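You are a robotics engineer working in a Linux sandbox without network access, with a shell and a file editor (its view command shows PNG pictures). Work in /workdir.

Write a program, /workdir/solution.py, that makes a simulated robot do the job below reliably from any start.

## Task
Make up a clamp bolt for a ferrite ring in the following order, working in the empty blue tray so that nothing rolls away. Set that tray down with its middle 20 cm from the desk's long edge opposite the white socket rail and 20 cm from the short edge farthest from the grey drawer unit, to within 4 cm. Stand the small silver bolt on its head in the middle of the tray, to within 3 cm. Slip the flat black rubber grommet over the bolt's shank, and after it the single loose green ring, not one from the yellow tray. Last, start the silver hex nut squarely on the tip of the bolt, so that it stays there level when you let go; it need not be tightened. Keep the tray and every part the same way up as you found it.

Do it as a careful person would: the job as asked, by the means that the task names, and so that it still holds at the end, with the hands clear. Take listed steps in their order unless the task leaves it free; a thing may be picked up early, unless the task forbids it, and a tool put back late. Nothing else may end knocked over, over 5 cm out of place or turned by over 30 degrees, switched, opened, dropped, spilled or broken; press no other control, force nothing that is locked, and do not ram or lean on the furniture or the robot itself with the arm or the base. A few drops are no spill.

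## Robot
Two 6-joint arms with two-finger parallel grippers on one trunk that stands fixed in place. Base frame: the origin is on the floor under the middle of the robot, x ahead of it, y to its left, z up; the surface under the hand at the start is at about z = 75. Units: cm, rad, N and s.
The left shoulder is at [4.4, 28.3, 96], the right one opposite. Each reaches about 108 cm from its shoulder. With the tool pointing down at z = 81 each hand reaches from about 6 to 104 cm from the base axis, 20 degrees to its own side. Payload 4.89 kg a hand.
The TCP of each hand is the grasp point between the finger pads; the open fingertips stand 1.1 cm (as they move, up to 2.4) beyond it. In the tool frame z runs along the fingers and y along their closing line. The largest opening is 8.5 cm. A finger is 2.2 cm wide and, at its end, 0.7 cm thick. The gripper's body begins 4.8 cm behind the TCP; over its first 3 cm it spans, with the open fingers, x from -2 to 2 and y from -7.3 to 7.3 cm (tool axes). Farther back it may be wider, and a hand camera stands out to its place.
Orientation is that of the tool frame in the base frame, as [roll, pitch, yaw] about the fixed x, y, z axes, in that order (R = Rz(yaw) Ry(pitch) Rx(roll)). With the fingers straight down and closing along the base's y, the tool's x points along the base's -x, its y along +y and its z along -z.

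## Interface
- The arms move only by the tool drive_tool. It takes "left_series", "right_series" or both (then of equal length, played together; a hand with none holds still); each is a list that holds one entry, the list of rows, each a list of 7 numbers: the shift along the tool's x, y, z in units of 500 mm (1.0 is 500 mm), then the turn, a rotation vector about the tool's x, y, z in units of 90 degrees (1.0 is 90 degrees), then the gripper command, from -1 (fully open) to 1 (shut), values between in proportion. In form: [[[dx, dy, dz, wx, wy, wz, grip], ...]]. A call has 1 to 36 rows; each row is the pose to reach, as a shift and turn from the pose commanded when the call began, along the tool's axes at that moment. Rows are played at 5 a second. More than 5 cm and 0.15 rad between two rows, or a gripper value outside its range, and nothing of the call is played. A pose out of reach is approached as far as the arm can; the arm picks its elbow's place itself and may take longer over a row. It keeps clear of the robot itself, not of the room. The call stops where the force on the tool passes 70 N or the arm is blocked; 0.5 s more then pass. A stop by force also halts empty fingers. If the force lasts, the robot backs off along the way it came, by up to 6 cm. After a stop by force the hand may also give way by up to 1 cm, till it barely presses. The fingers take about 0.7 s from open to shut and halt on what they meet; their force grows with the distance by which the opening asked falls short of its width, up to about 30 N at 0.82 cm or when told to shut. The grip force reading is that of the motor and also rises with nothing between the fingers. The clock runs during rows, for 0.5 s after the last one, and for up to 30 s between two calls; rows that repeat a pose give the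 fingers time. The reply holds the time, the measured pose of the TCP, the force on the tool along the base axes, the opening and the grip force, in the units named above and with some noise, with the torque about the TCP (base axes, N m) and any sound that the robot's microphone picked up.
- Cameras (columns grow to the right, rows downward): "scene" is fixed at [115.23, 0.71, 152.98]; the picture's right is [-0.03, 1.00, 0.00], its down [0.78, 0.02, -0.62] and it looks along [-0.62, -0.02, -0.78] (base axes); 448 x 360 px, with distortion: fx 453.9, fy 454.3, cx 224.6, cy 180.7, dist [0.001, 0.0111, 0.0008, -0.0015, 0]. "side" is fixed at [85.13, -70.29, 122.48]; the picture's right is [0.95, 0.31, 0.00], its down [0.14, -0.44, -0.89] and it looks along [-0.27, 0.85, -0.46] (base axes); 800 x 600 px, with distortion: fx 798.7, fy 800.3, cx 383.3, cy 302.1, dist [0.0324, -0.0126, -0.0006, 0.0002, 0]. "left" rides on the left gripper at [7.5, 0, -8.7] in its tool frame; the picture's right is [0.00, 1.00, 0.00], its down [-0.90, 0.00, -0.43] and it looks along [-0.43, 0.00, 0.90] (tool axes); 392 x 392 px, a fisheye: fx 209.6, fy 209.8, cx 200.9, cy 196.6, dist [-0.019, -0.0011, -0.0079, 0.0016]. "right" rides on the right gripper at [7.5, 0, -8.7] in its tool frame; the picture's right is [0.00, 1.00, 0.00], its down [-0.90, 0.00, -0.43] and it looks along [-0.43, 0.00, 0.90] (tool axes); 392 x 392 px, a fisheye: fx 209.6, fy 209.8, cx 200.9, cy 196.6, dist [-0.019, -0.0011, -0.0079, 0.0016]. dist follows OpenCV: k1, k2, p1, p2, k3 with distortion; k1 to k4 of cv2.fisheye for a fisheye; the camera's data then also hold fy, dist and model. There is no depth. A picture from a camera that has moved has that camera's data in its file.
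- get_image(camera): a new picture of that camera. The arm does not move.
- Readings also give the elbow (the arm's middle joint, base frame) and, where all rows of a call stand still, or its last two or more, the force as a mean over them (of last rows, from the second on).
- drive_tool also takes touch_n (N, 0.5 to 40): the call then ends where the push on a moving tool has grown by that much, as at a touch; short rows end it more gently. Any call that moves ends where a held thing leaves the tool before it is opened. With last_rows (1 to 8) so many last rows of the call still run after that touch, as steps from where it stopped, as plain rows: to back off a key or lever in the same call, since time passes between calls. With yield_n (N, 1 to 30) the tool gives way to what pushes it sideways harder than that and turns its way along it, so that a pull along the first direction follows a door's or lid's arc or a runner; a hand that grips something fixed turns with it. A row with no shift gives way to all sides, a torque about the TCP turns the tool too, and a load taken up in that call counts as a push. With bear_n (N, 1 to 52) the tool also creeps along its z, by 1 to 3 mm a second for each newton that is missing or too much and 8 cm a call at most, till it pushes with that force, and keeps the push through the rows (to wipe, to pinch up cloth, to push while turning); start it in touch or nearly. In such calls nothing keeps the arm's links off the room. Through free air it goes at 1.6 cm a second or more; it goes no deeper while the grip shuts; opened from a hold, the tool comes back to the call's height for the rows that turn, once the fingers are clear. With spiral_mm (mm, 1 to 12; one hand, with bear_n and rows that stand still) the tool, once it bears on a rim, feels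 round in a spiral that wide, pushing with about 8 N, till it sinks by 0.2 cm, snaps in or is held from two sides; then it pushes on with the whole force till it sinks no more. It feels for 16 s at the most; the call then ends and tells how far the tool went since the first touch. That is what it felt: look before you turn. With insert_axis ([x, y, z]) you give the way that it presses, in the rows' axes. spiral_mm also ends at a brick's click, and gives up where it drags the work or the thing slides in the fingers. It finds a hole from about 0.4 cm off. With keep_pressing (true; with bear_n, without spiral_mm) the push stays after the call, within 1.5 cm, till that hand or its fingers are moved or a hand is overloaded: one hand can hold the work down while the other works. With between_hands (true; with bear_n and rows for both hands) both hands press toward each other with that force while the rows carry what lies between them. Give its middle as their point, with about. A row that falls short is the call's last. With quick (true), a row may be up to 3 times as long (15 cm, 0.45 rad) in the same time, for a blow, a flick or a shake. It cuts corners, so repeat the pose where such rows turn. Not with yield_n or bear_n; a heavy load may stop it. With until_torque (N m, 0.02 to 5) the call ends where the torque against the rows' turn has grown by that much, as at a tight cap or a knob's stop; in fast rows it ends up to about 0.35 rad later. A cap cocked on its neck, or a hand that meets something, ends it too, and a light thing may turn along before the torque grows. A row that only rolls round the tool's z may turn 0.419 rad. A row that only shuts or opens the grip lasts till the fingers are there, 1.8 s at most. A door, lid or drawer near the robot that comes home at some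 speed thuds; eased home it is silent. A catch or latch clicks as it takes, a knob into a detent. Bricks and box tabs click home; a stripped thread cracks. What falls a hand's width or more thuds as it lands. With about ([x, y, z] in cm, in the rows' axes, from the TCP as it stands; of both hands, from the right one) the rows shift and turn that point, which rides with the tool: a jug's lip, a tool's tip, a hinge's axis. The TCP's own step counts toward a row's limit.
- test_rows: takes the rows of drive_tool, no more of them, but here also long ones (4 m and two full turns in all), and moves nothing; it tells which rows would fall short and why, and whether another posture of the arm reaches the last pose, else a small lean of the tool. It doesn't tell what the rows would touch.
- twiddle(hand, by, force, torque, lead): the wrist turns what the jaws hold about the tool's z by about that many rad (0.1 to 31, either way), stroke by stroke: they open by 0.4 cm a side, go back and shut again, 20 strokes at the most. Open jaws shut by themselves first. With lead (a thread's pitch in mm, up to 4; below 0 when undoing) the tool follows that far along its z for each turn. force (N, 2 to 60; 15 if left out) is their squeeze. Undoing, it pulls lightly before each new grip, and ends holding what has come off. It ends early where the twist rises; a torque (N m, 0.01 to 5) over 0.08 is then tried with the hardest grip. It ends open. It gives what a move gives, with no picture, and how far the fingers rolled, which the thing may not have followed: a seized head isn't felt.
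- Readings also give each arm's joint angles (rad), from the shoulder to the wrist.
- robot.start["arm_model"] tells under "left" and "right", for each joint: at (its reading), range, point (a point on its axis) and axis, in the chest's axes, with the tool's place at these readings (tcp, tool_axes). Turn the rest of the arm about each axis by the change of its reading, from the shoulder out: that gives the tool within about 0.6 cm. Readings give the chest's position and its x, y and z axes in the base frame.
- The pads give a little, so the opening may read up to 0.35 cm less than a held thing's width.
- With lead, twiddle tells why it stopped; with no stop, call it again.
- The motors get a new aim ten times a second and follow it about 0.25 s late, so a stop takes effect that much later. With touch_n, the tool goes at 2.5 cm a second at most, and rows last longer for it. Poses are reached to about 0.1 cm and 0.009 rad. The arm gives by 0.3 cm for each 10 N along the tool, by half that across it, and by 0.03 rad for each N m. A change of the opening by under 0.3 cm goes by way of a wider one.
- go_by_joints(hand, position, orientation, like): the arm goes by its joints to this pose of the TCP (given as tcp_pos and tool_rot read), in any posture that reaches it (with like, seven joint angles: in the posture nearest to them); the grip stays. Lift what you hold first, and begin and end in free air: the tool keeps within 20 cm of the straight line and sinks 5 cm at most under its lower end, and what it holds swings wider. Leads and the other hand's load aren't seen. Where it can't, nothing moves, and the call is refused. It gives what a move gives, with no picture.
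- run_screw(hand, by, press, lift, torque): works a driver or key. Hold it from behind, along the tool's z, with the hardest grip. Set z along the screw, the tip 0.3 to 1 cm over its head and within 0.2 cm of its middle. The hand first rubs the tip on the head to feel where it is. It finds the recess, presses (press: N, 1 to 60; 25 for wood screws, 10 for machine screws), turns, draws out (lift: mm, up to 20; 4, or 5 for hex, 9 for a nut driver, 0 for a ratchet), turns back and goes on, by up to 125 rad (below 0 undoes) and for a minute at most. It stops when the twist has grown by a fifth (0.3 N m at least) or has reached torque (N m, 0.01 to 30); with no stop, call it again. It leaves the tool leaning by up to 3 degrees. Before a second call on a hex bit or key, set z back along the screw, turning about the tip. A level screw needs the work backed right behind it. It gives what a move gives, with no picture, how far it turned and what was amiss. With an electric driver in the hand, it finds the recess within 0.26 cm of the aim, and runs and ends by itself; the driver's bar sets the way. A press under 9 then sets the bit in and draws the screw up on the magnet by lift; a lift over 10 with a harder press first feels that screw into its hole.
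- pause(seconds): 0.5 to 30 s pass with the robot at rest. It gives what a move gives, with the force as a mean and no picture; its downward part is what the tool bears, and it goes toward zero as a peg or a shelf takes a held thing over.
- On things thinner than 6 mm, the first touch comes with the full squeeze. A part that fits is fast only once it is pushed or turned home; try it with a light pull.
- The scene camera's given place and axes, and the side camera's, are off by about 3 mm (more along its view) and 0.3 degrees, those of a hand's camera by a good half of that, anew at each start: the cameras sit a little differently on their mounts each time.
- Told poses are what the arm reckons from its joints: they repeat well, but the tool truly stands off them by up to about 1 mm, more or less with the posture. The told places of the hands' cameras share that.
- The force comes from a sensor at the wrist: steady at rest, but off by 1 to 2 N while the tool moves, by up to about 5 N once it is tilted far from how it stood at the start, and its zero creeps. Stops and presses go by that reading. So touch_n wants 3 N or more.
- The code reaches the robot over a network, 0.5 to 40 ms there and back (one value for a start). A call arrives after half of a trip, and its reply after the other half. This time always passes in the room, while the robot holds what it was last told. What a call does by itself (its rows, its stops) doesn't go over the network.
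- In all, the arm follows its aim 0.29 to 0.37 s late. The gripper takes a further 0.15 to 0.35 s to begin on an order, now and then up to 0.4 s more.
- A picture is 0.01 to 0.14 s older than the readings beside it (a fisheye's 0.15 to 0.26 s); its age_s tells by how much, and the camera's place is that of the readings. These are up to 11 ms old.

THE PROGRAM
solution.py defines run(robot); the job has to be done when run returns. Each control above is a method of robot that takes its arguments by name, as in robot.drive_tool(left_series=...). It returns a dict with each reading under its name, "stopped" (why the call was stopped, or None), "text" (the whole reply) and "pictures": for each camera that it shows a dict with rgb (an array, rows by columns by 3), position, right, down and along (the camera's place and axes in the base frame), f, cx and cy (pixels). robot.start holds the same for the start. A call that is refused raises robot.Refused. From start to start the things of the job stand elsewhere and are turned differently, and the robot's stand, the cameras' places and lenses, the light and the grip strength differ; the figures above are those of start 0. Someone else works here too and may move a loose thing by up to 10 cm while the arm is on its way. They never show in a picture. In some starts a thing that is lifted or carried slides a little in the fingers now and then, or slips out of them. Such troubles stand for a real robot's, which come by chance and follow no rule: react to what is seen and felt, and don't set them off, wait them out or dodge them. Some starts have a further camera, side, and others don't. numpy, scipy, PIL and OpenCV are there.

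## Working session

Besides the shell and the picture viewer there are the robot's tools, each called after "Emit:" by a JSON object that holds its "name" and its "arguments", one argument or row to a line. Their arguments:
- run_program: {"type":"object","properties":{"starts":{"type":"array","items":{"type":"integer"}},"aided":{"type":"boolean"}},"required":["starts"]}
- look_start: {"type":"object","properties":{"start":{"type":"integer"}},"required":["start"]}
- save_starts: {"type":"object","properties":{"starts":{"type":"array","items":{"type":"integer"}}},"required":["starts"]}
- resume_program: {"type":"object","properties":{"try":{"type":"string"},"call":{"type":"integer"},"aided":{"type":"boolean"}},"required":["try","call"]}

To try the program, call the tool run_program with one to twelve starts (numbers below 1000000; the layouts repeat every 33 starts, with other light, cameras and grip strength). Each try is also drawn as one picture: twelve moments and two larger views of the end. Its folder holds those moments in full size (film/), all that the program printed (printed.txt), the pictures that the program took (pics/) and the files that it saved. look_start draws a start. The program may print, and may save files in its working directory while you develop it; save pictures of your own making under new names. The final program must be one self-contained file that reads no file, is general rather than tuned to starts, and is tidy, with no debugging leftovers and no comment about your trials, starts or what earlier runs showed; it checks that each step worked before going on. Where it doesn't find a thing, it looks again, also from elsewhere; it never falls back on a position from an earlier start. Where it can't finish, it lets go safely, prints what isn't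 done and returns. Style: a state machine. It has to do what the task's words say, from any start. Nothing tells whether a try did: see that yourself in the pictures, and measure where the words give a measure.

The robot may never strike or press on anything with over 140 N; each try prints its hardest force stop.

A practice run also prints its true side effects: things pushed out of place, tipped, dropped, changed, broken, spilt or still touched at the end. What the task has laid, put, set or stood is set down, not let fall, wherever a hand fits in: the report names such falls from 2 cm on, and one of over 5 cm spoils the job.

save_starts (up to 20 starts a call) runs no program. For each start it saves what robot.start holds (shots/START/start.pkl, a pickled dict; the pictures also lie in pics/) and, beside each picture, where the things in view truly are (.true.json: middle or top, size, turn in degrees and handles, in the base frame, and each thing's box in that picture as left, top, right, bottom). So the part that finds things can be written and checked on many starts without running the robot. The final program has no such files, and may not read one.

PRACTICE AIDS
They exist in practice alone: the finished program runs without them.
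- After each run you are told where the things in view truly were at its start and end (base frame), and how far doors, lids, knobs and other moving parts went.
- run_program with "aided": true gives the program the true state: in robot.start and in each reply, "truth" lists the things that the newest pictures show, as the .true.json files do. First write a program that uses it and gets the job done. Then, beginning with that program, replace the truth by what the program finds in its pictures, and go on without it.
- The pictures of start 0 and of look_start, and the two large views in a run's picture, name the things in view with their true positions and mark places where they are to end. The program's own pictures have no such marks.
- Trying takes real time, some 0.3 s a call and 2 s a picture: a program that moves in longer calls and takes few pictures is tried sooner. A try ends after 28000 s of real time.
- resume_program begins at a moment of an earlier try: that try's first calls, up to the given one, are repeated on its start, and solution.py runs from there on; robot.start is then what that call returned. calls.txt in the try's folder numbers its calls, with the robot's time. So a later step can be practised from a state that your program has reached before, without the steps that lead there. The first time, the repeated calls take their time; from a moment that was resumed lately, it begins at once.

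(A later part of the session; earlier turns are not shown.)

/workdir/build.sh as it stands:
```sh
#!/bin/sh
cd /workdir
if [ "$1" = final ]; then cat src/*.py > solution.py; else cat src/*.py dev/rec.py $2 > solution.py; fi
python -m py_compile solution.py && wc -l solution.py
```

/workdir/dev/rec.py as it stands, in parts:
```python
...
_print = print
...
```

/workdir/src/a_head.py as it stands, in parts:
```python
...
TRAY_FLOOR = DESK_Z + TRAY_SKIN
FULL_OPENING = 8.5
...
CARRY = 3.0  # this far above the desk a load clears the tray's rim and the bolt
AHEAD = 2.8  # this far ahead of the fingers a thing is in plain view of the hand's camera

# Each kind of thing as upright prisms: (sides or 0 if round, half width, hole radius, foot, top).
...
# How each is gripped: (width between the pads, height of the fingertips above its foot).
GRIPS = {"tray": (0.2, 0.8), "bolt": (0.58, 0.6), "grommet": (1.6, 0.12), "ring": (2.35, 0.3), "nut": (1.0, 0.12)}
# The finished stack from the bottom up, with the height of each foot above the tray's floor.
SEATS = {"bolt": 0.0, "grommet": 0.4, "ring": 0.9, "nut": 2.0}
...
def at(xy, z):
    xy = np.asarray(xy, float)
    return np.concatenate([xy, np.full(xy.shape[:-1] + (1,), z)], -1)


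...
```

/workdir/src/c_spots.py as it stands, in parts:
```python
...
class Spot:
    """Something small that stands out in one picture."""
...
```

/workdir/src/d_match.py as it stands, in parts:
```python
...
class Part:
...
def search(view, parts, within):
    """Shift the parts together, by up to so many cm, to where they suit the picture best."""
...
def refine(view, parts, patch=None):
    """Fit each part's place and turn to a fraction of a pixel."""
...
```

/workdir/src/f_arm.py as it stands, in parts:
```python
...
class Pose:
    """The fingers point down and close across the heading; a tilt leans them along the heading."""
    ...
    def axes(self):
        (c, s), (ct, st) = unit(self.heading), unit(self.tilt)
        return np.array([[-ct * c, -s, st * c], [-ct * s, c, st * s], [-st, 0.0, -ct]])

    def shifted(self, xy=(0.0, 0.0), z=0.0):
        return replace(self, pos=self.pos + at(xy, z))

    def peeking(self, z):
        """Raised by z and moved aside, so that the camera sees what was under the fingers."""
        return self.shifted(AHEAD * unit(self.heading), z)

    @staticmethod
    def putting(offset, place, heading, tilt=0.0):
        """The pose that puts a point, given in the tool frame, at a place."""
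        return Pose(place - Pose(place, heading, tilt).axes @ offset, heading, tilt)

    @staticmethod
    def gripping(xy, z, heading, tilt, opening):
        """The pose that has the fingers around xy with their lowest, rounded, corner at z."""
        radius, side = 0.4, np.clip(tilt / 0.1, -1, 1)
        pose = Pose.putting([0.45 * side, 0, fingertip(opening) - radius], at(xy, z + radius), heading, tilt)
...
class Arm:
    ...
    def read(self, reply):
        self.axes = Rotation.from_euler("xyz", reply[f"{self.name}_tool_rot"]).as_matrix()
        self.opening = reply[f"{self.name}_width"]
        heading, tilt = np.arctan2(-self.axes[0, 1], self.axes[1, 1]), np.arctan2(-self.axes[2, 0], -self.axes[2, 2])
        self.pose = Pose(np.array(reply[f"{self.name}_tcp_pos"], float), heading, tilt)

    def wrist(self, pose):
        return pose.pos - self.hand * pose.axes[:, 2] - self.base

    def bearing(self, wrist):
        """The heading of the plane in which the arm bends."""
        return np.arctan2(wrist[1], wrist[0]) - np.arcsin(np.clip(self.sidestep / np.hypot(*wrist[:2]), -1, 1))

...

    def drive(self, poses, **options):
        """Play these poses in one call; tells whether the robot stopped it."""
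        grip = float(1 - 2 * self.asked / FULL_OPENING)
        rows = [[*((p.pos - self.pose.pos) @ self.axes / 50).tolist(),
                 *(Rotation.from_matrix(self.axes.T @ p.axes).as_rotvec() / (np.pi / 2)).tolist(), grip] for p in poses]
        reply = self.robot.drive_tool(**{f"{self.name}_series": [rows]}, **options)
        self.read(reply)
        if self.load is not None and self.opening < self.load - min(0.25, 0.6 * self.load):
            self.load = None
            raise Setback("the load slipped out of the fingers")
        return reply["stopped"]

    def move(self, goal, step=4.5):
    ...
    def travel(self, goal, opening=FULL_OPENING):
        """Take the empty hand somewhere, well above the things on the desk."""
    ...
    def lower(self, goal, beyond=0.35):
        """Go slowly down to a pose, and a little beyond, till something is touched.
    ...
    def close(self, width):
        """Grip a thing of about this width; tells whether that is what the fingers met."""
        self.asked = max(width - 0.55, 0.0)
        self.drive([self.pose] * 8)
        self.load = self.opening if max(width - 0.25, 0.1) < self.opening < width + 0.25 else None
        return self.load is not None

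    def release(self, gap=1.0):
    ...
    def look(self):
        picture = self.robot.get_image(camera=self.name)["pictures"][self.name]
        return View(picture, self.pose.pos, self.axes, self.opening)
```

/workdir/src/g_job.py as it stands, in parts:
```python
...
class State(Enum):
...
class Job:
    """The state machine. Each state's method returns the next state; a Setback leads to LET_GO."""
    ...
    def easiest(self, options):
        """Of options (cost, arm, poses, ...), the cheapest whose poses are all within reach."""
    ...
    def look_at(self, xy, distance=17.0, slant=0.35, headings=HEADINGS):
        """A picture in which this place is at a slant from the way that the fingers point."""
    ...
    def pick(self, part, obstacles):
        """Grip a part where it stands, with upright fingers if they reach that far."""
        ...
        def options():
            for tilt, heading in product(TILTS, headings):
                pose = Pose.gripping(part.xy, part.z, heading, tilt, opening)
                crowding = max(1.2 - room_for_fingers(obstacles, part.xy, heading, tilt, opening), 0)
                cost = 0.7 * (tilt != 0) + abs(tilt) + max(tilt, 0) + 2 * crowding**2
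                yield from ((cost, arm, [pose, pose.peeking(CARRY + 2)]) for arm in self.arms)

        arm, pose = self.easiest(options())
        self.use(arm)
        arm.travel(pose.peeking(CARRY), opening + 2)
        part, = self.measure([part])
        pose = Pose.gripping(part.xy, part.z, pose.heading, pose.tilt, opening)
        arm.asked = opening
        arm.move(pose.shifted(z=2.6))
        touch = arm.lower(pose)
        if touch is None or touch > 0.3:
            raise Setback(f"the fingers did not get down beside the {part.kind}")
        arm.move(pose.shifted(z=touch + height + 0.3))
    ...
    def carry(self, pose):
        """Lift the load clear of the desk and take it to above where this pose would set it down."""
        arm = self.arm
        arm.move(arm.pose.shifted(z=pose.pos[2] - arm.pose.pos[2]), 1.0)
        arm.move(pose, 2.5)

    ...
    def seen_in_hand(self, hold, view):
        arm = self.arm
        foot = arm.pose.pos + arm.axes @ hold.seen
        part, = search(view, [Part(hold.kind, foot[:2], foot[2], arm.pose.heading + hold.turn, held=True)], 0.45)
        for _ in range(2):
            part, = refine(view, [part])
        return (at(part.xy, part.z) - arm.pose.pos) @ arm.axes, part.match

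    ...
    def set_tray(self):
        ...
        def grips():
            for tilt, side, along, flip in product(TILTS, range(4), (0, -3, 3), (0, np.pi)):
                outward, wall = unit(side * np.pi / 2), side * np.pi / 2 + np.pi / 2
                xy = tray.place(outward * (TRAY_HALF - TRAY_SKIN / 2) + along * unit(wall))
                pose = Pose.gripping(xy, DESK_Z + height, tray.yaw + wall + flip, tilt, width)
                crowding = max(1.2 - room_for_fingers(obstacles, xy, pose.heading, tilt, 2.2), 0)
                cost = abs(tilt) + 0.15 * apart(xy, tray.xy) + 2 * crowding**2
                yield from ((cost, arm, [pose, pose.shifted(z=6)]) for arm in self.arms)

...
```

Emit:
{"name": "run_program", "arguments": {
  "starts": [30],
  "aided": true
}}

```text
start 30: the program ran to its end; ended at 339 s after 240 calls; force stops 0; side effects: none; picture: runs/011_start30/film.png
truly, at the start (base frame, cm): blue board tray middle [88.8, 26.7, 76.1], turned 166.0 degrees; desk top top [120.2, 21.2, 75.0], turned -135.0 degrees; M6 bolt middle [82.0, 13.9, 76.0], turned -96.0 degrees; blue board tray top [88.8, 26.7, 75.2], turned 166.0 degrees; rubber grommet middle [80.2, 3.3, 75.2], turned 7.0 degrees; green ferrite ring middle [94.8, -6.6, 75.5], turned -143.0 degrees; M6 nut middle [76.4, -32.2, 75.2], turned -175.0 degrees; green plug middle [83.6, -35.4, 75.3], turned -98.0 degrees; gate transformer board middle [83.8, -44.4, 76.4], turned 40.0 degrees; transformer wire middle [85.6, -39.5, 75.3]; transformer wire middle [85.9, -39.4, 75.3]; blue plug middle [83.3, -48.8, 76.0], turned -131.0 degrees; driver dust cap middle [88.3, -37.3, 75.8], turned -43.0 degrees; driver board middle [90.9, -35.0, 76.0], turned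 47.0 degrees; pulse rate knob middle [86.5, -49.9, 76.2], turned to 0.0 degrees (shut 0.0, open 270.0); brass spacer middle [84.4, -9.0, 75.5], turned -135.0 degrees
truly, at the end (base frame, cm): blue board tray middle [88.8, 26.7, 76.1], turned 166.0 degrees; desk top top [120.2, 21.2, 75.0], turned -135.0 degrees; M6 bolt middle [82.0, 13.9, 76.0], turned -96.0 degrees; blue board tray top [88.8, 26.7, 75.2], turned 166.0 degrees; rubber grommet middle [80.8, 3.3, 75.2], turned 23.0 degrees; green ferrite ring middle [94.8, -6.6, 75.5], turned -143.0 degrees; M6 nut middle [76.4, -32.0, 75.2], turned -174.0 degrees; green plug middle [83.6, -35.4, 75.3], turned -98.0 degrees; transformer wire middle [85.6, -39.5, 75.3]; transformer wire middle [85.9, -39.4, 75.3]; driver dust cap middle [88.3, -37.3, 75.8], turned -43.0 degrees; driver board middle [90.9, -35.0, 76.0], turned 47.0 degrees; gate transformer board middle [83.8, -44.4, 76.4], turned 40.0 degrees; blue plug middle [83.3, -48.8, 76.0], turned -131.0 degrees; yellow plug middle [83.4, -48.9, 75.3], turned 48.0 degrees; 4A gate lead plug middle [95.1, -31.7, 75.3], turned -155.0 degrees
truly, parts that move: pulse rate knob turns from 0 (shut) to 270 (open) degrees: 0 at the start, 0 to 0 on the way, 0 at the end; bench supply voltage knob turns from 0 (shut) to 270 (open) degrees: 0 at the start, 0 to 0 on the way, 0 at the end
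grommet (0.12, 0.55, 0, 1.4, 0) touch 0.01 z 0.16 w 1.6 gf 13.8 (75.5, 8) rel [-0.05  0.04  2.  ] tilt 8 yaw 13
grommet (0.12, 0.55, 0.2, 1.4, 0) touch -0.0 z 0.16 w 1.64 gf 14.2 (75.5, 8) rel [-0.    0.03  2.14] tilt 8 yaw 3
grommet (0.12, 0.55, 0.4, 1.4, 0) touch -0.0 z 0.18 w 1.6 gf 14.7 (75.4, 8) rel [-0.03  0.02  2.15] tilt 8 yaw -12
grommet (0.03, 0.55, 0, 1.4, 0) touch -0.0 z 0.05 w 1.64 gf 13.0 (75.5, 11) rel [ 0.04 -0.03  1.97] tilt 11 yaw 9
grommet (0.03, 0.55, 0.2, 1.4, 0) touch -0.02 z 0.02 w 1.64 gf 14.4 (75.5, 9) rel [0.02 0.   1.9 ] tilt 9 yaw 2
grommet (0.12, 0.2, 0, 1.4, 0) touch -0.0 z 0.13 w 1.55 gf 2.6 (75.3, 1) rel [-0.   -0.02  2.29] tilt 2 yaw 14
grommet (0.12, 0.2, 0.2, 1.4, 0) touch -0.0 z 0.14 w 1.64 gf 5.8 (75.5, 8) rel [-0.05  0.04  2.05] tilt 9 yaw 5
grommet (0.12, 1.0, 0, 1.4, 0) touch -0.02 z 0.15 w 1.55 gf 21.8 (75.4, 3) rel [-0.08 -0.    2.14] tilt 3 yaw 16
grommet (0.12, 0.55, 0, 1.4, 1) touch 0.03 z 0.12 w 1.55 gf 13.4 (75.3, 0) rel [-0.04  0.06  2.26] tilt 0 yaw 15
grommet (0.12, 0.25, 0.2, 1.4, 1) touch -0.0 z 0.14 w 1.6 gf 5.9 (75.3, 4) rel [ 0.04 -0.03  2.23] tilt 4 yaw 7
grommet (0.03, 0.25, 0.2, 1.4, 1) touch 0.01 z 0.03 w 1.55 gf 5.7 (75.3, 0) rel [ 0.03 -0.03  2.27] tilt 0 yaw 9
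grommet (0.25, 0.55, 0.2, 1.4, 1) touch -0.0 z 0.22 w 1.55 gf 12.9 (75.3, 0) rel [0.   0.05 2.38] tilt 0 yaw 11
grommet (0.25, 0.25, 0.4, 1.4, 0) touch 0.01 z 0.26 w 1.6 gf 6.5 (75.3, 3) rel [-0.05 -0.01  2.32] tilt 3 yaw 0
nut (0.12, 0.55, np.float64(0.09), 1.4, 0) touch -0.01 z 0.08 w 1.01 gf 13.8 (75.3, 0) rel [-0.05  0.06  2.18] tilt 0 yaw -180
nut (0.12, 0.25, np.float64(0.1), 1.4, 1) touch -0.01 z 0.1 w 1.01 gf 6.6 (75.3, 0) rel [ 0.03 -0.03  2.33] tilt 0 yaw -180
nut (0.03, 0.55, np.float64(0.1), 1.4, 0) touch 0.01 z 0.03 w 1.01 gf 13.9 (75.3, 0) rel [-0.    0.01  2.18] tilt 0 yaw -180
nut (0.2, 0.55, np.float64(0.1), 1.4, 1) touch -0.01 z 0.17 w 1.01 gf 12.4 (75.3, 0) rel [ 0.05 -0.01  2.34] tilt 0 yaw -180
calls 240 pics 53 cpu 1
```

```bash
cd /workdir; python - <<'EOF'
s=open('src/f_arm.py').read()
a=s.index("    def peeking(self, z):"); b=s.index("    @staticmethod\n    def putting")
s=s[:a]+s[b:]
s=s.replace('''    def drive(self, poses, **options):
        """Play these poses in one call; tells whether the robot stopped it."""
        grip = float(1 - 2 * self.asked / FULL_OPENING)
        rows = [[*((p.pos - self.pose.pos) @ self.axes / 50).tolist(),
                 *(Rotation.from_matrix(self.axes.T @ p.axes).as_rotvec() / (np.pi / 2)).tolist(), grip] for p in poses]
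''','''    def drive(self, poses, openings=None, **options):
        """Play these poses in one call; tells why the robot stopped it, if it did."""
        openings = np.full(len(poses), self.asked) if openings is None else openings
        self.asked = openings[-1]
        rows = np.array([
            [*(p.pos - self.pose.pos) @ self.axes / 50,
             *Rotation.from_matrix(self.axes.T @ p.axes).as_rotvec() / (np.pi / 2), 1 - 2 * opening / FULL_OPENING]
            for p, opening in zip(poses, openings)]).tolist()
''')
s=s.replace('''        """Grip a thing of about this width; tells whether that is what the fingers met."""
        self.asked = max(width - 0.55, 0.0)
        self.drive([self.pose] * 8)
''','''        """Grip a thing of about this width; tells whether that is what the fingers met.
        They close by small steps, as a light part would jump and sit askew if they struck it."""
        steps = np.arange(max(width - 0.6, 0.0), self.asked - 0.3, 0.33)[::-1]
        openings = np.append(np.repeat(steps, 4), [steps[-1]] * 4)[-36:]
        self.drive([self.pose] * len(openings), openings)
''')
open('src/f_arm.py','w').write(s)
s=open('src/g_job.py').read()
s=s.replace("[pose, pose.peeking(CARRY + 2)]","[pose, pose.shifted(z=6)]").replace("arm.travel(pose.peeking(CARRY), opening + 2)","arm.travel(pose.shifted(z=CARRY + 0.4), opening + 2.5)")
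open('src/g_job.py','w').write(s)
s=open('src/a_head.py').read()
s=s.replace("AHEAD = 2.8  # this far ahead of the fingers a thing is in plain view of the hand's camera\n","").replace('"grommet": (1.6, 0.12)','"grommet": (1.56, 0.12)')
open('src/a_head.py','w').write(s)
EOF
cat > dev/x1.py <<'EOF'
def _mount(self, kind):
    self.spots=[Spot(np.array(_T[kind]['centre'][:2]),'black',3.)]
    v=self.look_at(_T[kind]['centre'][:2]); v=self.look_at(_T[kind]['centre'][:2])
    part=refine(v,search(v,[Part(kind,np.array(_T[kind]['centre'][:2]))],.5))[0]
    hold = self.pick(part,np.zeros((0,2))); arm = self.arm
    arm.move(arm.pose.shifted(z=0.5), 1.0)
    g,_=self.seen_in_hand(hold, arm.look())
    _print('offset',hold.offset.round(2),'seen',hold.seen.round(2),'gripped',g.round(2),arm.opening,_T[kind]['tilt'])
    seat = TRAY_FLOOR + SEATS[kind]
    h0=arm.bearing(arm.wrist(Pose(at(self.stack[0].xy,80),0)))
    res=[]
    for h in (h0+np.pi/2,h0-np.pi/2):
        front=Pose.putting(hold.offset, at(self.stack[0].xy, TRAY_FLOOR+4.4), h)
        self.carry(front); view=arm.look(); res.append(refine(view, search(view, self.stack, 0.8))[0].xy)
    _print('bias',(at(res[1]-res[0],0)/2@arm.axes)[:2].round(3))
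    _, front = self.easiest((0, arm, [Pose.putting(hold.offset, at(self.stack[0].xy, TRAY_FLOOR+4.4), heading)]) for heading in (self.tray.yaw, self.tray.yaw + np.pi))
    self.carry(front); last=None
    for d in [(0,0),(.07,0),(-.07,0),(0,.07),(0,-.07),(0,0),(.14,0),(-.14,0),(0,.14),(0,-.14),(0,0)]:
        view = arm.look()
        self.stack = refine(view, search(view, self.stack, 0.8))
        now, match = self.seen_in_hand(hold, view)
        b=self.stack[0].xy
        offset = np.array([hold.offset[0]+d[0], now[1]+d[1], hold.offset[2]])
        pose = Pose.putting(offset, at(b, seat), front.heading); errs=[]
        for z in (0.9, 0.6, 0.35): arm.move(pose.shifted(z=1.6 + z)); errs.append(np.round(100*((arm.pose.pos-pose.pos)@arm.axes)[:2]).astype(int).tolist())
        t=arm.lower(pose.shifted(z=0.9),0)
        arm.look()
        _print('moved',None if last is None else ((at(b-last,0))@arm.axes)[:2].round(2),'|',d,'now',now[:2].round(2),'touch',None if t is None else round(t+.9,2),errs,np.round(100*((arm.pose.pos-pose.pos)@arm.axes)[:2]),_T['grommet']['tilt'],_T['bolt']['tilt'])
        last=b
        arm.move(pose.shifted(z=2.4),0.5); arm.move(Pose.putting(hold.offset, at(b, TRAY_FLOOR+4.4), front.heading),1)
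    return State.GIVE_UP
Job.mount=_mount
EOF
./build.sh dev dev/x1.py
```

```text
1016 solution.py
```

Emit:
{"name": "run_program", "arguments": {
  "starts": [0,30,12],
  "aided": true
}}

```text
start 0: the program ran to its end; ended at 353 s after 209 calls; force stops 0; side effects: none; picture: runs/012_start0/film.png
truly, at the start (base frame, cm): blue board tray middle [76.2, 15.3, 76.1], turned -121.0 degrees; desk top top [120.2, 21.2, 75.0], turned -135.0 degrees; M6 bolt middle [85.6, 3.4, 76.0], turned 61.0 degrees; blue board tray top [76.2, 15.3, 75.2], turned -121.0 degrees; rubber grommet middle [68.4, 4.8, 75.2], turned -36.0 degrees; green ferrite ring middle [82.4, -0.3, 75.5], turned -39.0 degrees; M6 nut middle [84.6, -18.5, 75.2], turned 61.0 degrees; green plug middle [83.6, -35.4, 75.3], turned -98.0 degrees; brass spacer middle [84.8, -8.6, 75.5], turned -135.0 degrees; transformer wire middle [85.6, -39.5, 75.3]; transformer wire middle [85.9, -39.5, 75.3]; driver dust cap middle [88.3, -37.3, 75.8], turned -43.0 degrees; gate transformer board middle [83.8, -44.4, 76.4], turned 40.0 degrees; driver board middle [90.8, -35.0, 76.0], turned 47.0 degrees; power bridge board middle [95.4, -40.6, 77.8], turned 45.0 degrees
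truly, at the end (base frame, cm): blue board tray middle [63.3, -7.0, 76.1], turned 140.0 degrees; M6 bolt middle [63.3, -7.1, 76.2], turned -9.0 degrees; blue board tray top [63.3, -7.0, 75.2], turned 140.0 degrees; rubber grommet middle [62.6, -5.5, 75.5], turned -129.0 degrees; green ferrite ring middle [82.4, -0.3, 75.5], turned -39.0 degrees; M6 nut middle [84.6, -18.5, 75.2], turned 61.0 degrees
truly, parts that move: bench supply voltage knob turns from 0 (shut) to 270 (open) degrees: 0 at the start, 0 to 0 on the way, 0 at the end; bench supply current limit knob turns from 0 (shut) to 270 (open) degrees: 135 at the start, 135 to 135 on the way, 135 at the end; bench supply power button slides from 0 (shut) to 2 (open) mm: -0 at the start, -0 to -0 on the way, -0 at the end; pulse rate knob turns from 0 (shut) to 270 (open) degrees: 0 at the start, 0 to 0 on the way, 0 at the end; yellow-ringed fibre plug's bayonet sleeve turns from 90 (shut) to 0 (open) degrees: 0 at the start, 0 to 0 on the way, 0 at the end
[81] ADD_GROMMET: the grommet is no longer where it was
offset [-0.03 -0.    2.53] seen [-0.08 -0.03  2.54] gripped [-0.13 -0.15  2.54] 1.6 1
bias [ 0.052 -0.095]
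moved None | (0, 0) now [-0.17 -0.1 ] touch None [[5, 1], [1, 0], [2, -4]] [-1.  1.] 1 0
moved [-0.06 -0.01] | (0.07, 0) now [-0.18 -0.08] touch 1.64 [[-4, 1], [-3, 0], [3, -6]] [-0.  4.] 0 1
moved [-0.03  0.04] | (-0.07, 0) now [-0.17 -0.1 ] touch None [[-5, 3], [4, -3], [-2, 8]] [-1. -3.] 1 0
moved [-0.01  0.02] | (0, 0.07) now [-0.18 -0.07] touch 1.64 [[-1, 4], [0, -1], [-2, 2]] [-1. -2.] 1 1
moved [ 0.01 -0.03] | (0, -0.07) now [-0.15 -0.08] touch 1.65 [[2, 4], [3, 5], [-3, -2]] [-6. -5.] 1 1
moved [-0.06 -0.  ] | (0, 0) now [-0.15 -0.09] touch 1.63 [[4, 1], [3, 1], [1, -3]] [-4.  1.] 0 1
moved [-0.01 -0.04] | (0.14, 0) now [-0.16 -0.12] touch 1.66 [[0, 0], [2, 1], [4, -2]] [ 1. -3.] 1 1
moved [-0.05  0.03] | (-0.14, 0) now [-0.16 -0.09] touch 1.62 [[-3, -2], [-3, -3], [3, 6]] [-1.  6.] 1 1
moved [-0.02  0.  ] | (0, 0.14) now [-0.14 -0.09] touch 1.64 [[-4, -3], [0, -3], [0, -1]] [-0.  7.] 1 1
moved [0.02 0.05] | (0, -0.14) now [-0.15 -0.08] touch 1.64 [[7, 3], [1, -4], [-8, 3]] [-5.  0.] 1 1
moved [-0.04  0.02] | (0, 0) now [-0.15 -0.09] touch 1.62 [[2, -3], [3, -3], [-3, 5]] [-8.  6.] 1 1
[209] Not done: grommet, ring, nut
calls 209 pics 54 cpu 10

start 30: the program ran to its end; ended at 327 s after 198 calls; force stops 0; side effects: none; picture: runs/012_start30/film.png
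truly, at the start (base frame, cm): blue board tray middle [88.8, 26.7, 76.1], turned 166.0 degrees; desk top top [120.2, 21.2, 75.0], turned -135.0 degrees; M6 bolt middle [82.0, 13.9, 76.0], turned -96.0 degrees; blue board tray top [88.8, 26.7, 75.2], turned 166.0 degrees; rubber grommet middle [80.2, 3.3, 75.2], turned 7.0 degrees; green ferrite ring middle [94.8, -6.6, 75.5], turned -143.0 degrees; M6 nut middle [76.4, -32.2, 75.2], turned -175.0 degrees; green plug middle [83.6, -35.4, 75.3], turned -98.0 degrees; gate transformer board middle [83.8, -44.4, 76.4], turned 40.0 degrees; transformer wire middle [85.6, -39.5, 75.3]; transformer wire middle [85.9, -39.4, 75.3]; blue plug middle [83.3, -48.8, 76.0], turned -131.0 degrees; driver dust cap middle [88.3, -37.3, 75.8], turned -43.0 degrees; driver board middle [90.9, -35.0, 76.0], turned 47.0 degrees; pulse rate knob middle [86.5, -49.9, 76.2], turned to 0.0 degrees (shut 0.0, open 270.0); brass spacer middle [84.4, -9.0, 75.5], turned -135.0 degrees
truly, at the end (base frame, cm): blue board tray middle [63.8, -6.9, 76.1], turned 144.0 degrees; desk top top [120.2, 21.2, 75.0], turned -135.0 degrees; M6 bolt middle [64.0, -7.1, 76.2], turned -116.0 degrees; blue board tray top [63.8, -6.9, 75.2], turned 144.0 degrees; rubber grommet middle [63.0, -4.2, 75.5], turned -17.0 degrees; green ferrite ring middle [94.8, -6.6, 75.5], turned -143.0 degrees; M6 nut middle [76.4, -32.2, 75.2], turned -175.0 degrees; blue plug middle [83.3, -48.8, 76.0], turned -131.0 degrees
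truly, parts that move: pulse rate knob turns from 0 (shut) to 270 (open) degrees: 0 at the start, 0 to 0 on the way, 0 at the end; bench supply voltage knob turns from 0 (shut) to 270 (open) degrees: 0 at the start, 0 to 0 on the way, 0 at the end; bench supply current limit knob turns from 0 (shut) to 270 (open) degrees: 135 at the start, 135 to 135 on the way, 135 at the end; bench supply power button slides from 0 (shut) to 2 (open) mm: -0 at the start, -0 to -0 on the way, -0 at the end; yellow-ringed fibre plug's bayonet sleeve turns from 90 (shut) to 0 (open) degrees: 0 at the start, 0 to 0 on the way, 0 at the end; pulse width knob turns from 0 (shut) to 270 (open) degrees: 0 at the start, 0 to 0 on the way, 0 at the end; kit tester function knob turns from 0 (shut) to 270 (open) degrees: 0 at the start, 0 to 0 on the way, 0 at the end
[36] SET_TRAY: the fingers did not get down astride the tray's wall
offset [0.04 0.   2.56] seen [0.05 0.05 2.49] gripped [ 0.04 -0.02  2.49] 1.6 1
bias [ 0.088 -0.04 ]
moved None | (0, 0) now [ 0.02 -0.02] touch 1.56 [[0, -4], [2, 5], [-2, -2]] [-4.  0.] 1 1
moved [-0.03 -0.02] | (0.07, 0) now [ 0.03 -0.04] touch 1.58 [[-4, 4], [1, 3], [2, -1]] [-5. -0.] 0 0
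moved [-0.03 -0.01] | (-0.07, 0) now [ 0.04 -0.03] touch 1.58 [[-4, -1], [-4, -2], [7, 8]] [-3.  2.] 0 2
moved [-0.06  0.02] | (0, 0.07) now [-0.02 -0.01] touch 1.59 [[5, 5], [-8, -1], [3, 1]] [-0.  0.] 1 1
moved [-0.01  0.01] | (0, -0.07) now [ 0.02 -0.01] touch None [[2, 0], [-6, 0], [2, -3]] [1. 1.] 0 0
moved [-0.02 -0.01] | (0, 0) now [ 0.01 -0.  ] touch 1.58 [[-2, 4], [-1, -4], [7, 5]] [-2.  2.] 1 1
moved [-0.05 -0.04] | (0.14, 0) now [ 0.01 -0.04] touch 1.58 [[4, -3], [3, -2], [-7, -1]] [-3. -2.] 0 1
moved [0.02 0.03] | (-0.14, 0) now [-0.01 -0.01] touch 1.6 [[-1, 3], [-5, -7], [0, 3]] [1. 3.] 1 0
moved [ 0.02 -0.04] | (0, 0.14) now [ 0.01 -0.04] touch 1.58 [[-8, -8], [-2, 3], [0, 4]] [2. 4.] 1 1
moved [-0.04 -0.01] | (0, -0.14) now [ 0.   -0.03] touch 1.57 [[-2, 0], [0, -1], [-2, -2]] [-2.  3.] 1 1
moved [-0.01  0.04] | (0, 0) now [ 0.   -0.03] touch None [[-2, -9], [0, 1], [3, 1]] [-3.  3.] 1 0
[198] Not done: grommet, ring, nut
calls 198 pics 51 cpu 10

start 12: the program ran to its end; ended at 338 s after 201 calls; force stops 0; side effects: none; picture: runs/012_start12/film.png
truly, at the start (base frame, cm): blue board tray middle [70.9, 21.4, 76.1], turned 161.0 degrees; desk top top [113.1, 21.2, 75.0], turned -135.0 degrees; M6 bolt middle [81.0, 9.1, 76.0], turned -59.0 degrees; blue board tray top [70.9, 21.4, 75.2], turned 161.0 degrees; rubber grommet middle [89.7, -11.5, 75.2], turned -88.0 degrees; green ferrite ring middle [75.3, 8.1, 75.5], turned 139.0 degrees; M6 nut middle [75.6, -20.4, 75.2], turned 137.0 degrees; green plug middle [76.5, -35.4, 75.3], turned -98.0 degrees; transformer wire middle [78.5, -39.5, 75.3]; transformer wire middle [78.8, -39.5, 75.3]; gate transformer board middle [76.8, -44.4, 76.4], turned 40.0 degrees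; driver board middle [83.8, -35.0, 76.0], turned 47.0 degrees; blue plug middle [76.2, -48.8, 76.0], turned -131.0 degrees; brass spacer middle [81.3, -4.9, 75.5], turned -135.0 degrees; 4A gate lead plug middle [88.0, -31.8, 75.3], turned -155.0 degrees; power bridge board middle [88.3, -40.6, 77.8], turned 45.0 degrees
truly, at the end (base frame, cm): blue board tray middle [56.9, -6.7, 76.1], turned 141.0 degrees; desk top top [113.1, 21.2, 75.0], turned -135.0 degrees; M6 bolt middle [56.9, -6.6, 76.2], turned -80.0 degrees; blue board tray top [56.9, -6.7, 75.2], turned 141.0 degrees; rubber grommet middle [55.8, -10.4, 75.5], turned -139.0 degrees; green ferrite ring middle [75.3, 8.1, 75.5], turned 139.0 degrees; M6 nut middle [75.6, -20.4, 75.2], turned 137.0 degrees; blue plug middle [76.2, -48.8, 76.0], turned -131.0 degrees; gate transformer board middle [76.8, -44.4, 76.4], turned 40.0 degrees; green plug middle [76.5, -35.4, 75.3], turned -98.0 degrees; transformer wire middle [78.5, -39.5, 75.3]; transformer wire middle [78.8, -39.5, 75.3]; red pulse box middle [82.5, -49.2, 76.1], turned 45.0 degrees; feedback sense lead middle [82.7, -53.0, 75.5]; overcurrent sense lead middle [82.8, -52.6, 75.5]
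truly, parts that move: bench supply voltage knob turns from 0 (shut) to 270 (open) degrees: 0 at the start, 0 to 0 on the way, 0 at the end; bench supply current limit knob turns from 0 (shut) to 270 (open) degrees: 135 at the start, 135 to 135 on the way, 135 at the end; kit tester function knob turns from 0 (shut) to 270 (open) degrees: 0 at the start, 0 to 0 on the way, 0 at the end; bench supply power button slides from 0 (shut) to 2 (open) mm: -0 at the start, -0 to -0 on the way, -0 at the end; yellow-ringed fibre plug's bayonet sleeve turns from 90 (shut) to 0 (open) degrees: 0 at the start, 0 to 0 on the way, 0 at the end; pulse rate knob turns from 0 (shut) to 270 (open) degrees: 0 at the start, 0 to 0 on the way, 0 at the end
offset [ 0.07 -0.    2.55] seen [0.05 0.02 2.54] gripped [0.12 0.17 2.54] 1.56 1
bias [0.176 0.206]
moved None | (0, 0) now [0.08 0.22] touch 1.61 [[4, 0], [-5, -6], [-1, 4]] [1. 8.] 0 0
moved [0.04 0.01] | (0.07, 0) now [0.12 0.23] touch 1.62 [[-1, 2], [-1, 3], [9, -1]] [ 2. -1.] 1 0
moved [-0.04 -0.01] | (-0.07, 0) now [0.12 0.21] touch 1.61 [[5, -5], [-7, -2], [0, 0]] [-1.  3.] 1 0
moved [0.01 0.01] | (0, 0.07) now [0.13 0.23] touch 1.62 [[1, 2], [2, 1], [-7, 6]] [-3.  3.] 1 1
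moved [-0.03  0.01] | (0, -0.07) now [0.11 0.2 ] touch 1.59 [[-2, -6], [2, 5], [-2, -5]] [-5.  2.] 1 1
moved [-0.01  0.02] | (0, 0) now [0.09 0.21] touch 1.62 [[2, -1], [2, -2], [-7, 2]] [1. 5.] 0 0
moved [ 0.01 -0.  ] | (0.14, 0) now [0.08 0.21] touch 1.63 [[1, 1], [0, -1], [1, 2]] [1. 6.] 0 2
moved [-0.02  0.03] | (-0.14, 0) now [0.09 0.22] touch 1.61 [[-4, -5], [0, 5], [-3, 7]] [-5.  0.] 1 2
moved [-0.04  0.03] | (0, 0.14) now [0.12 0.19] touch 1.6 [[-8, -4], [6, 0], [-3, 6]] [-1.  2.] 1 1
moved [-0.03  0.07] | (0, -0.14) now [0.11 0.22] touch 1.6 [[1, -5], [-1, 4], [-2, 5]] [-2.  4.] 1 0
moved [ 0.02 -0.02] | (0, 0) now [0.12 0.21] touch 1.61 [[2, 6], [-7, -2], [7, 5]] [-3.  4.] 1 1
[201] Not done: grommet, ring, nut
calls 201 pics 53 cpu 11
```

```bash
cd /workdir && ls && cat build.sh && wc -l src/*.py dev/*.py && cat src/a_head.py src/b_view.py
```

```text
__pycache__
build.sh
dev
lst.py
mont.py
pics
runs
shots
solution.py
src
start0
#!/bin/sh
cd /workdir
if [ "$1" = final ]; then cat src/*.py > solution.py; else cat src/*.py dev/rec.py $2 > solution.py; fi
python -m py_compile solution.py && wc -l solution.py
   74 src/a_head.py
   52 src/b_view.py
   51 src/c_spots.py
  159 src/d_match.py
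   63 src/e_big.py
  153 src/f_arm.py
  374 src/g_job.py
   60 dev/arm0.py
   41 dev/base.py
   24 dev/data.py
   22 dev/e1.py
   36 dev/e2.py
   31 dev/e3.py
   24 dev/e4.py
   85 dev/fit0.py
   34 dev/fits.py
   58 dev/rec.py
   14 dev/showlog.py
   32 dev/x1.py
   20 dev/x2.py
 1407 total
"""Make up a clamp bolt in the blue tray: tray, bolt, grommet, ferrite ring, nut.

Things are found with the hand cameras by fitting their known shapes to the pictures.
Lengths are in cm and angles in rad, in the robot's base frame.
"""
from collections import Counter
from dataclasses import dataclass, replace
from enum import Enum, auto
from itertools import product

import cv2
import numpy as np
from numpy.lib.stride_tricks import sliding_window_view
from scipy.optimize import least_squares
from scipy.spatial.transform import Rotation

DESK_Z = 75.0
DESK_SIZE = np.array([80.0, 160.0])
TRAY_GOAL = np.array([20.0, 20.0])  # from the desk's corner away from the rail and the drawers
TRAY_HALF = np.array([7.5, 5.5])
TRAY_HEIGHT = 2.2
TRAY_SKIN = 0.2
TRAY_FLOOR = DESK_Z + TRAY_SKIN

FULL_OPENING = 8.5
FINGER_HALF = 1.1
CARRY = 3.0  # this far above the desk a load clears the tray's rim and the bolt

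# Each kind of thing as upright prisms: (sides or 0 if round, half width, hole radius, foot, top).
SHAPES = {
    "bolt": ((6, 0.5, 0.0, 0.0, 0.4), (0, 0.3, 0.0, 0.4, 2.0)),
    "grommet": ((0, 0.8, 0.41, 0.0, 0.5),),
    "ring": ((0, 1.13, 0.73, 0.0, 1.0),),
    "nut": ((6, 0.5, 0.26, 0.0, 0.5),),
    "spacer": ((6, 0.4, 0.18, 0.0, 1.0),),
}
COLOURS = {"bolt": "silver", "grommet": "black", "ring": "green", "nut": "silver"}
# How each is gripped: (width between the pads, height of the fingertips above its foot).
GRIPS = {"tray": (0.2, 0.8), "bolt": (0.58, 0.6), "grommet": (1.56, 0.12), "ring": (2.35, 0.3), "nut": (1.0, 0.12)}
# The finished stack from the bottom up, with the height of each foot above the tray's floor.
SEATS = {"bolt": 0.0, "grommet": 0.4, "ring": 0.9, "nut": 2.0}


class Setback(Exception):
    """A step did not work."""


def wrap(angle, period=2 * np.pi):
    return (angle + period / 2) % period - period / 2


def unit(angle):
    return np.array([np.cos(angle), np.sin(angle)])


def turned(xy, angle):
    c, s = unit(angle)
    return np.asarray(xy) @ np.array([[c, s], [-s, c]])


def at(xy, z):
    xy = np.asarray(xy, float)
    return np.concatenate([xy, np.full(xy.shape[:-1] + (1,), z)], -1)


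def apart(a, b):
    return float(np.linalg.norm(np.subtract(a, b)))


def fingertip(opening):
    """How far the fingers reach beyond the TCP."""
    return np.interp(opening, [2.3, 3.5, 5.0, FULL_OPENING], [2.42, 2.32, 2.11, 1.1])


class View:
    """One picture of a hand camera, with the pose and the opening of that hand."""

    def __init__(self, picture, tcp, axes, opening):
        self.rgb = np.ascontiguousarray(picture["rgb"], np.uint8)
        self.eye = np.array(picture["position"], float)
        u, _, vt = np.linalg.svd(np.array([picture[k] for k in ("right", "down", "along")], float))
        self.frame = u @ vt
        self.focal = np.array([picture["f"], picture.get("fy", picture["f"])])
        self.centre = np.array([picture["cx"], picture["cy"]])
        self.lens = np.append(np.array(picture.get("dist", np.zeros(4)))[3::-1], 1.0)
        self.tcp, self.axes, self.opening = tcp, axes, opening

    def project(self, points):
        q = (points - self.eye) @ self.frame.T
        r = np.hypot(q[..., 0], q[..., 1]) + 1e-9
        angle = np.minimum(np.arctan2(r, q[..., 2]), 1.5)
        return q[..., :2] * (angle * np.polyval(self.lens, angle**2) / r)[..., None] * self.focal + self.centre

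    def rays(self, pixels):
        m = (pixels - self.centre) / self.focal
        r = np.hypot(m[..., 0], m[..., 1]) + 1e-9
        angle = r
        for _ in range(5):
            angle = r / np.polyval(self.lens, angle**2)
        return np.concatenate([m * (np.sin(angle) / r)[..., None], np.cos(angle)[..., None]], -1) @ self.frame

    def ground(self, pixels, z):
        """Where the rays of these pixels meet the level z."""
        rays = self.rays(pixels)
        return self.eye[:2] + rays[..., :2] / rays[..., 2:] * (z - self.eye[2])

    def shows(self, points):
        """Whether these points are in the picture and not behind the gripper."""
        uv = self.project(points)
        size = np.array(self.rgb.shape[1::-1])
        inside = np.all((uv > 1) & (uv < size - 2), -1)
        inside &= np.linalg.norm(uv - self.centre, axis=-1) < 0.54 * size[0]
        eye, d = (self.eye - self.tcp) @ self.axes, (points - self.eye) @ self.axes
        per_x = d[..., 1:] / np.maximum(-d[..., :1], 1e-6)
        front, back, body = (eye[1:] + per_x * (eye[0] - x) for x in (FINGER_HALF, -FINGER_HALF, 2.0))
        past_tips = (front[..., 1] > fingertip(self.opening) + 0.5) | (d[..., 0] >= 0)
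        between = (np.abs(back[..., 0]) < self.opening / 2) & (body[..., 1] > -3.3)
        return inside & (past_tips | between)

    def from_above(self, low, high, z, cell):
        """The level z between two corners, as an image indexed by [x, y]: (colours, seen, places)."""
        xy = np.stack(np.meshgrid(*(np.arange(a, b, cell) for a, b in zip(low, high)), indexing="ij"), -1)
        uv = self.project(at(xy, z)).astype(np.float32)
        return cv2.remap(self.rgb, uv, None, cv2.INTER_LINEAR), self.shows(at(xy, z)), xy
```

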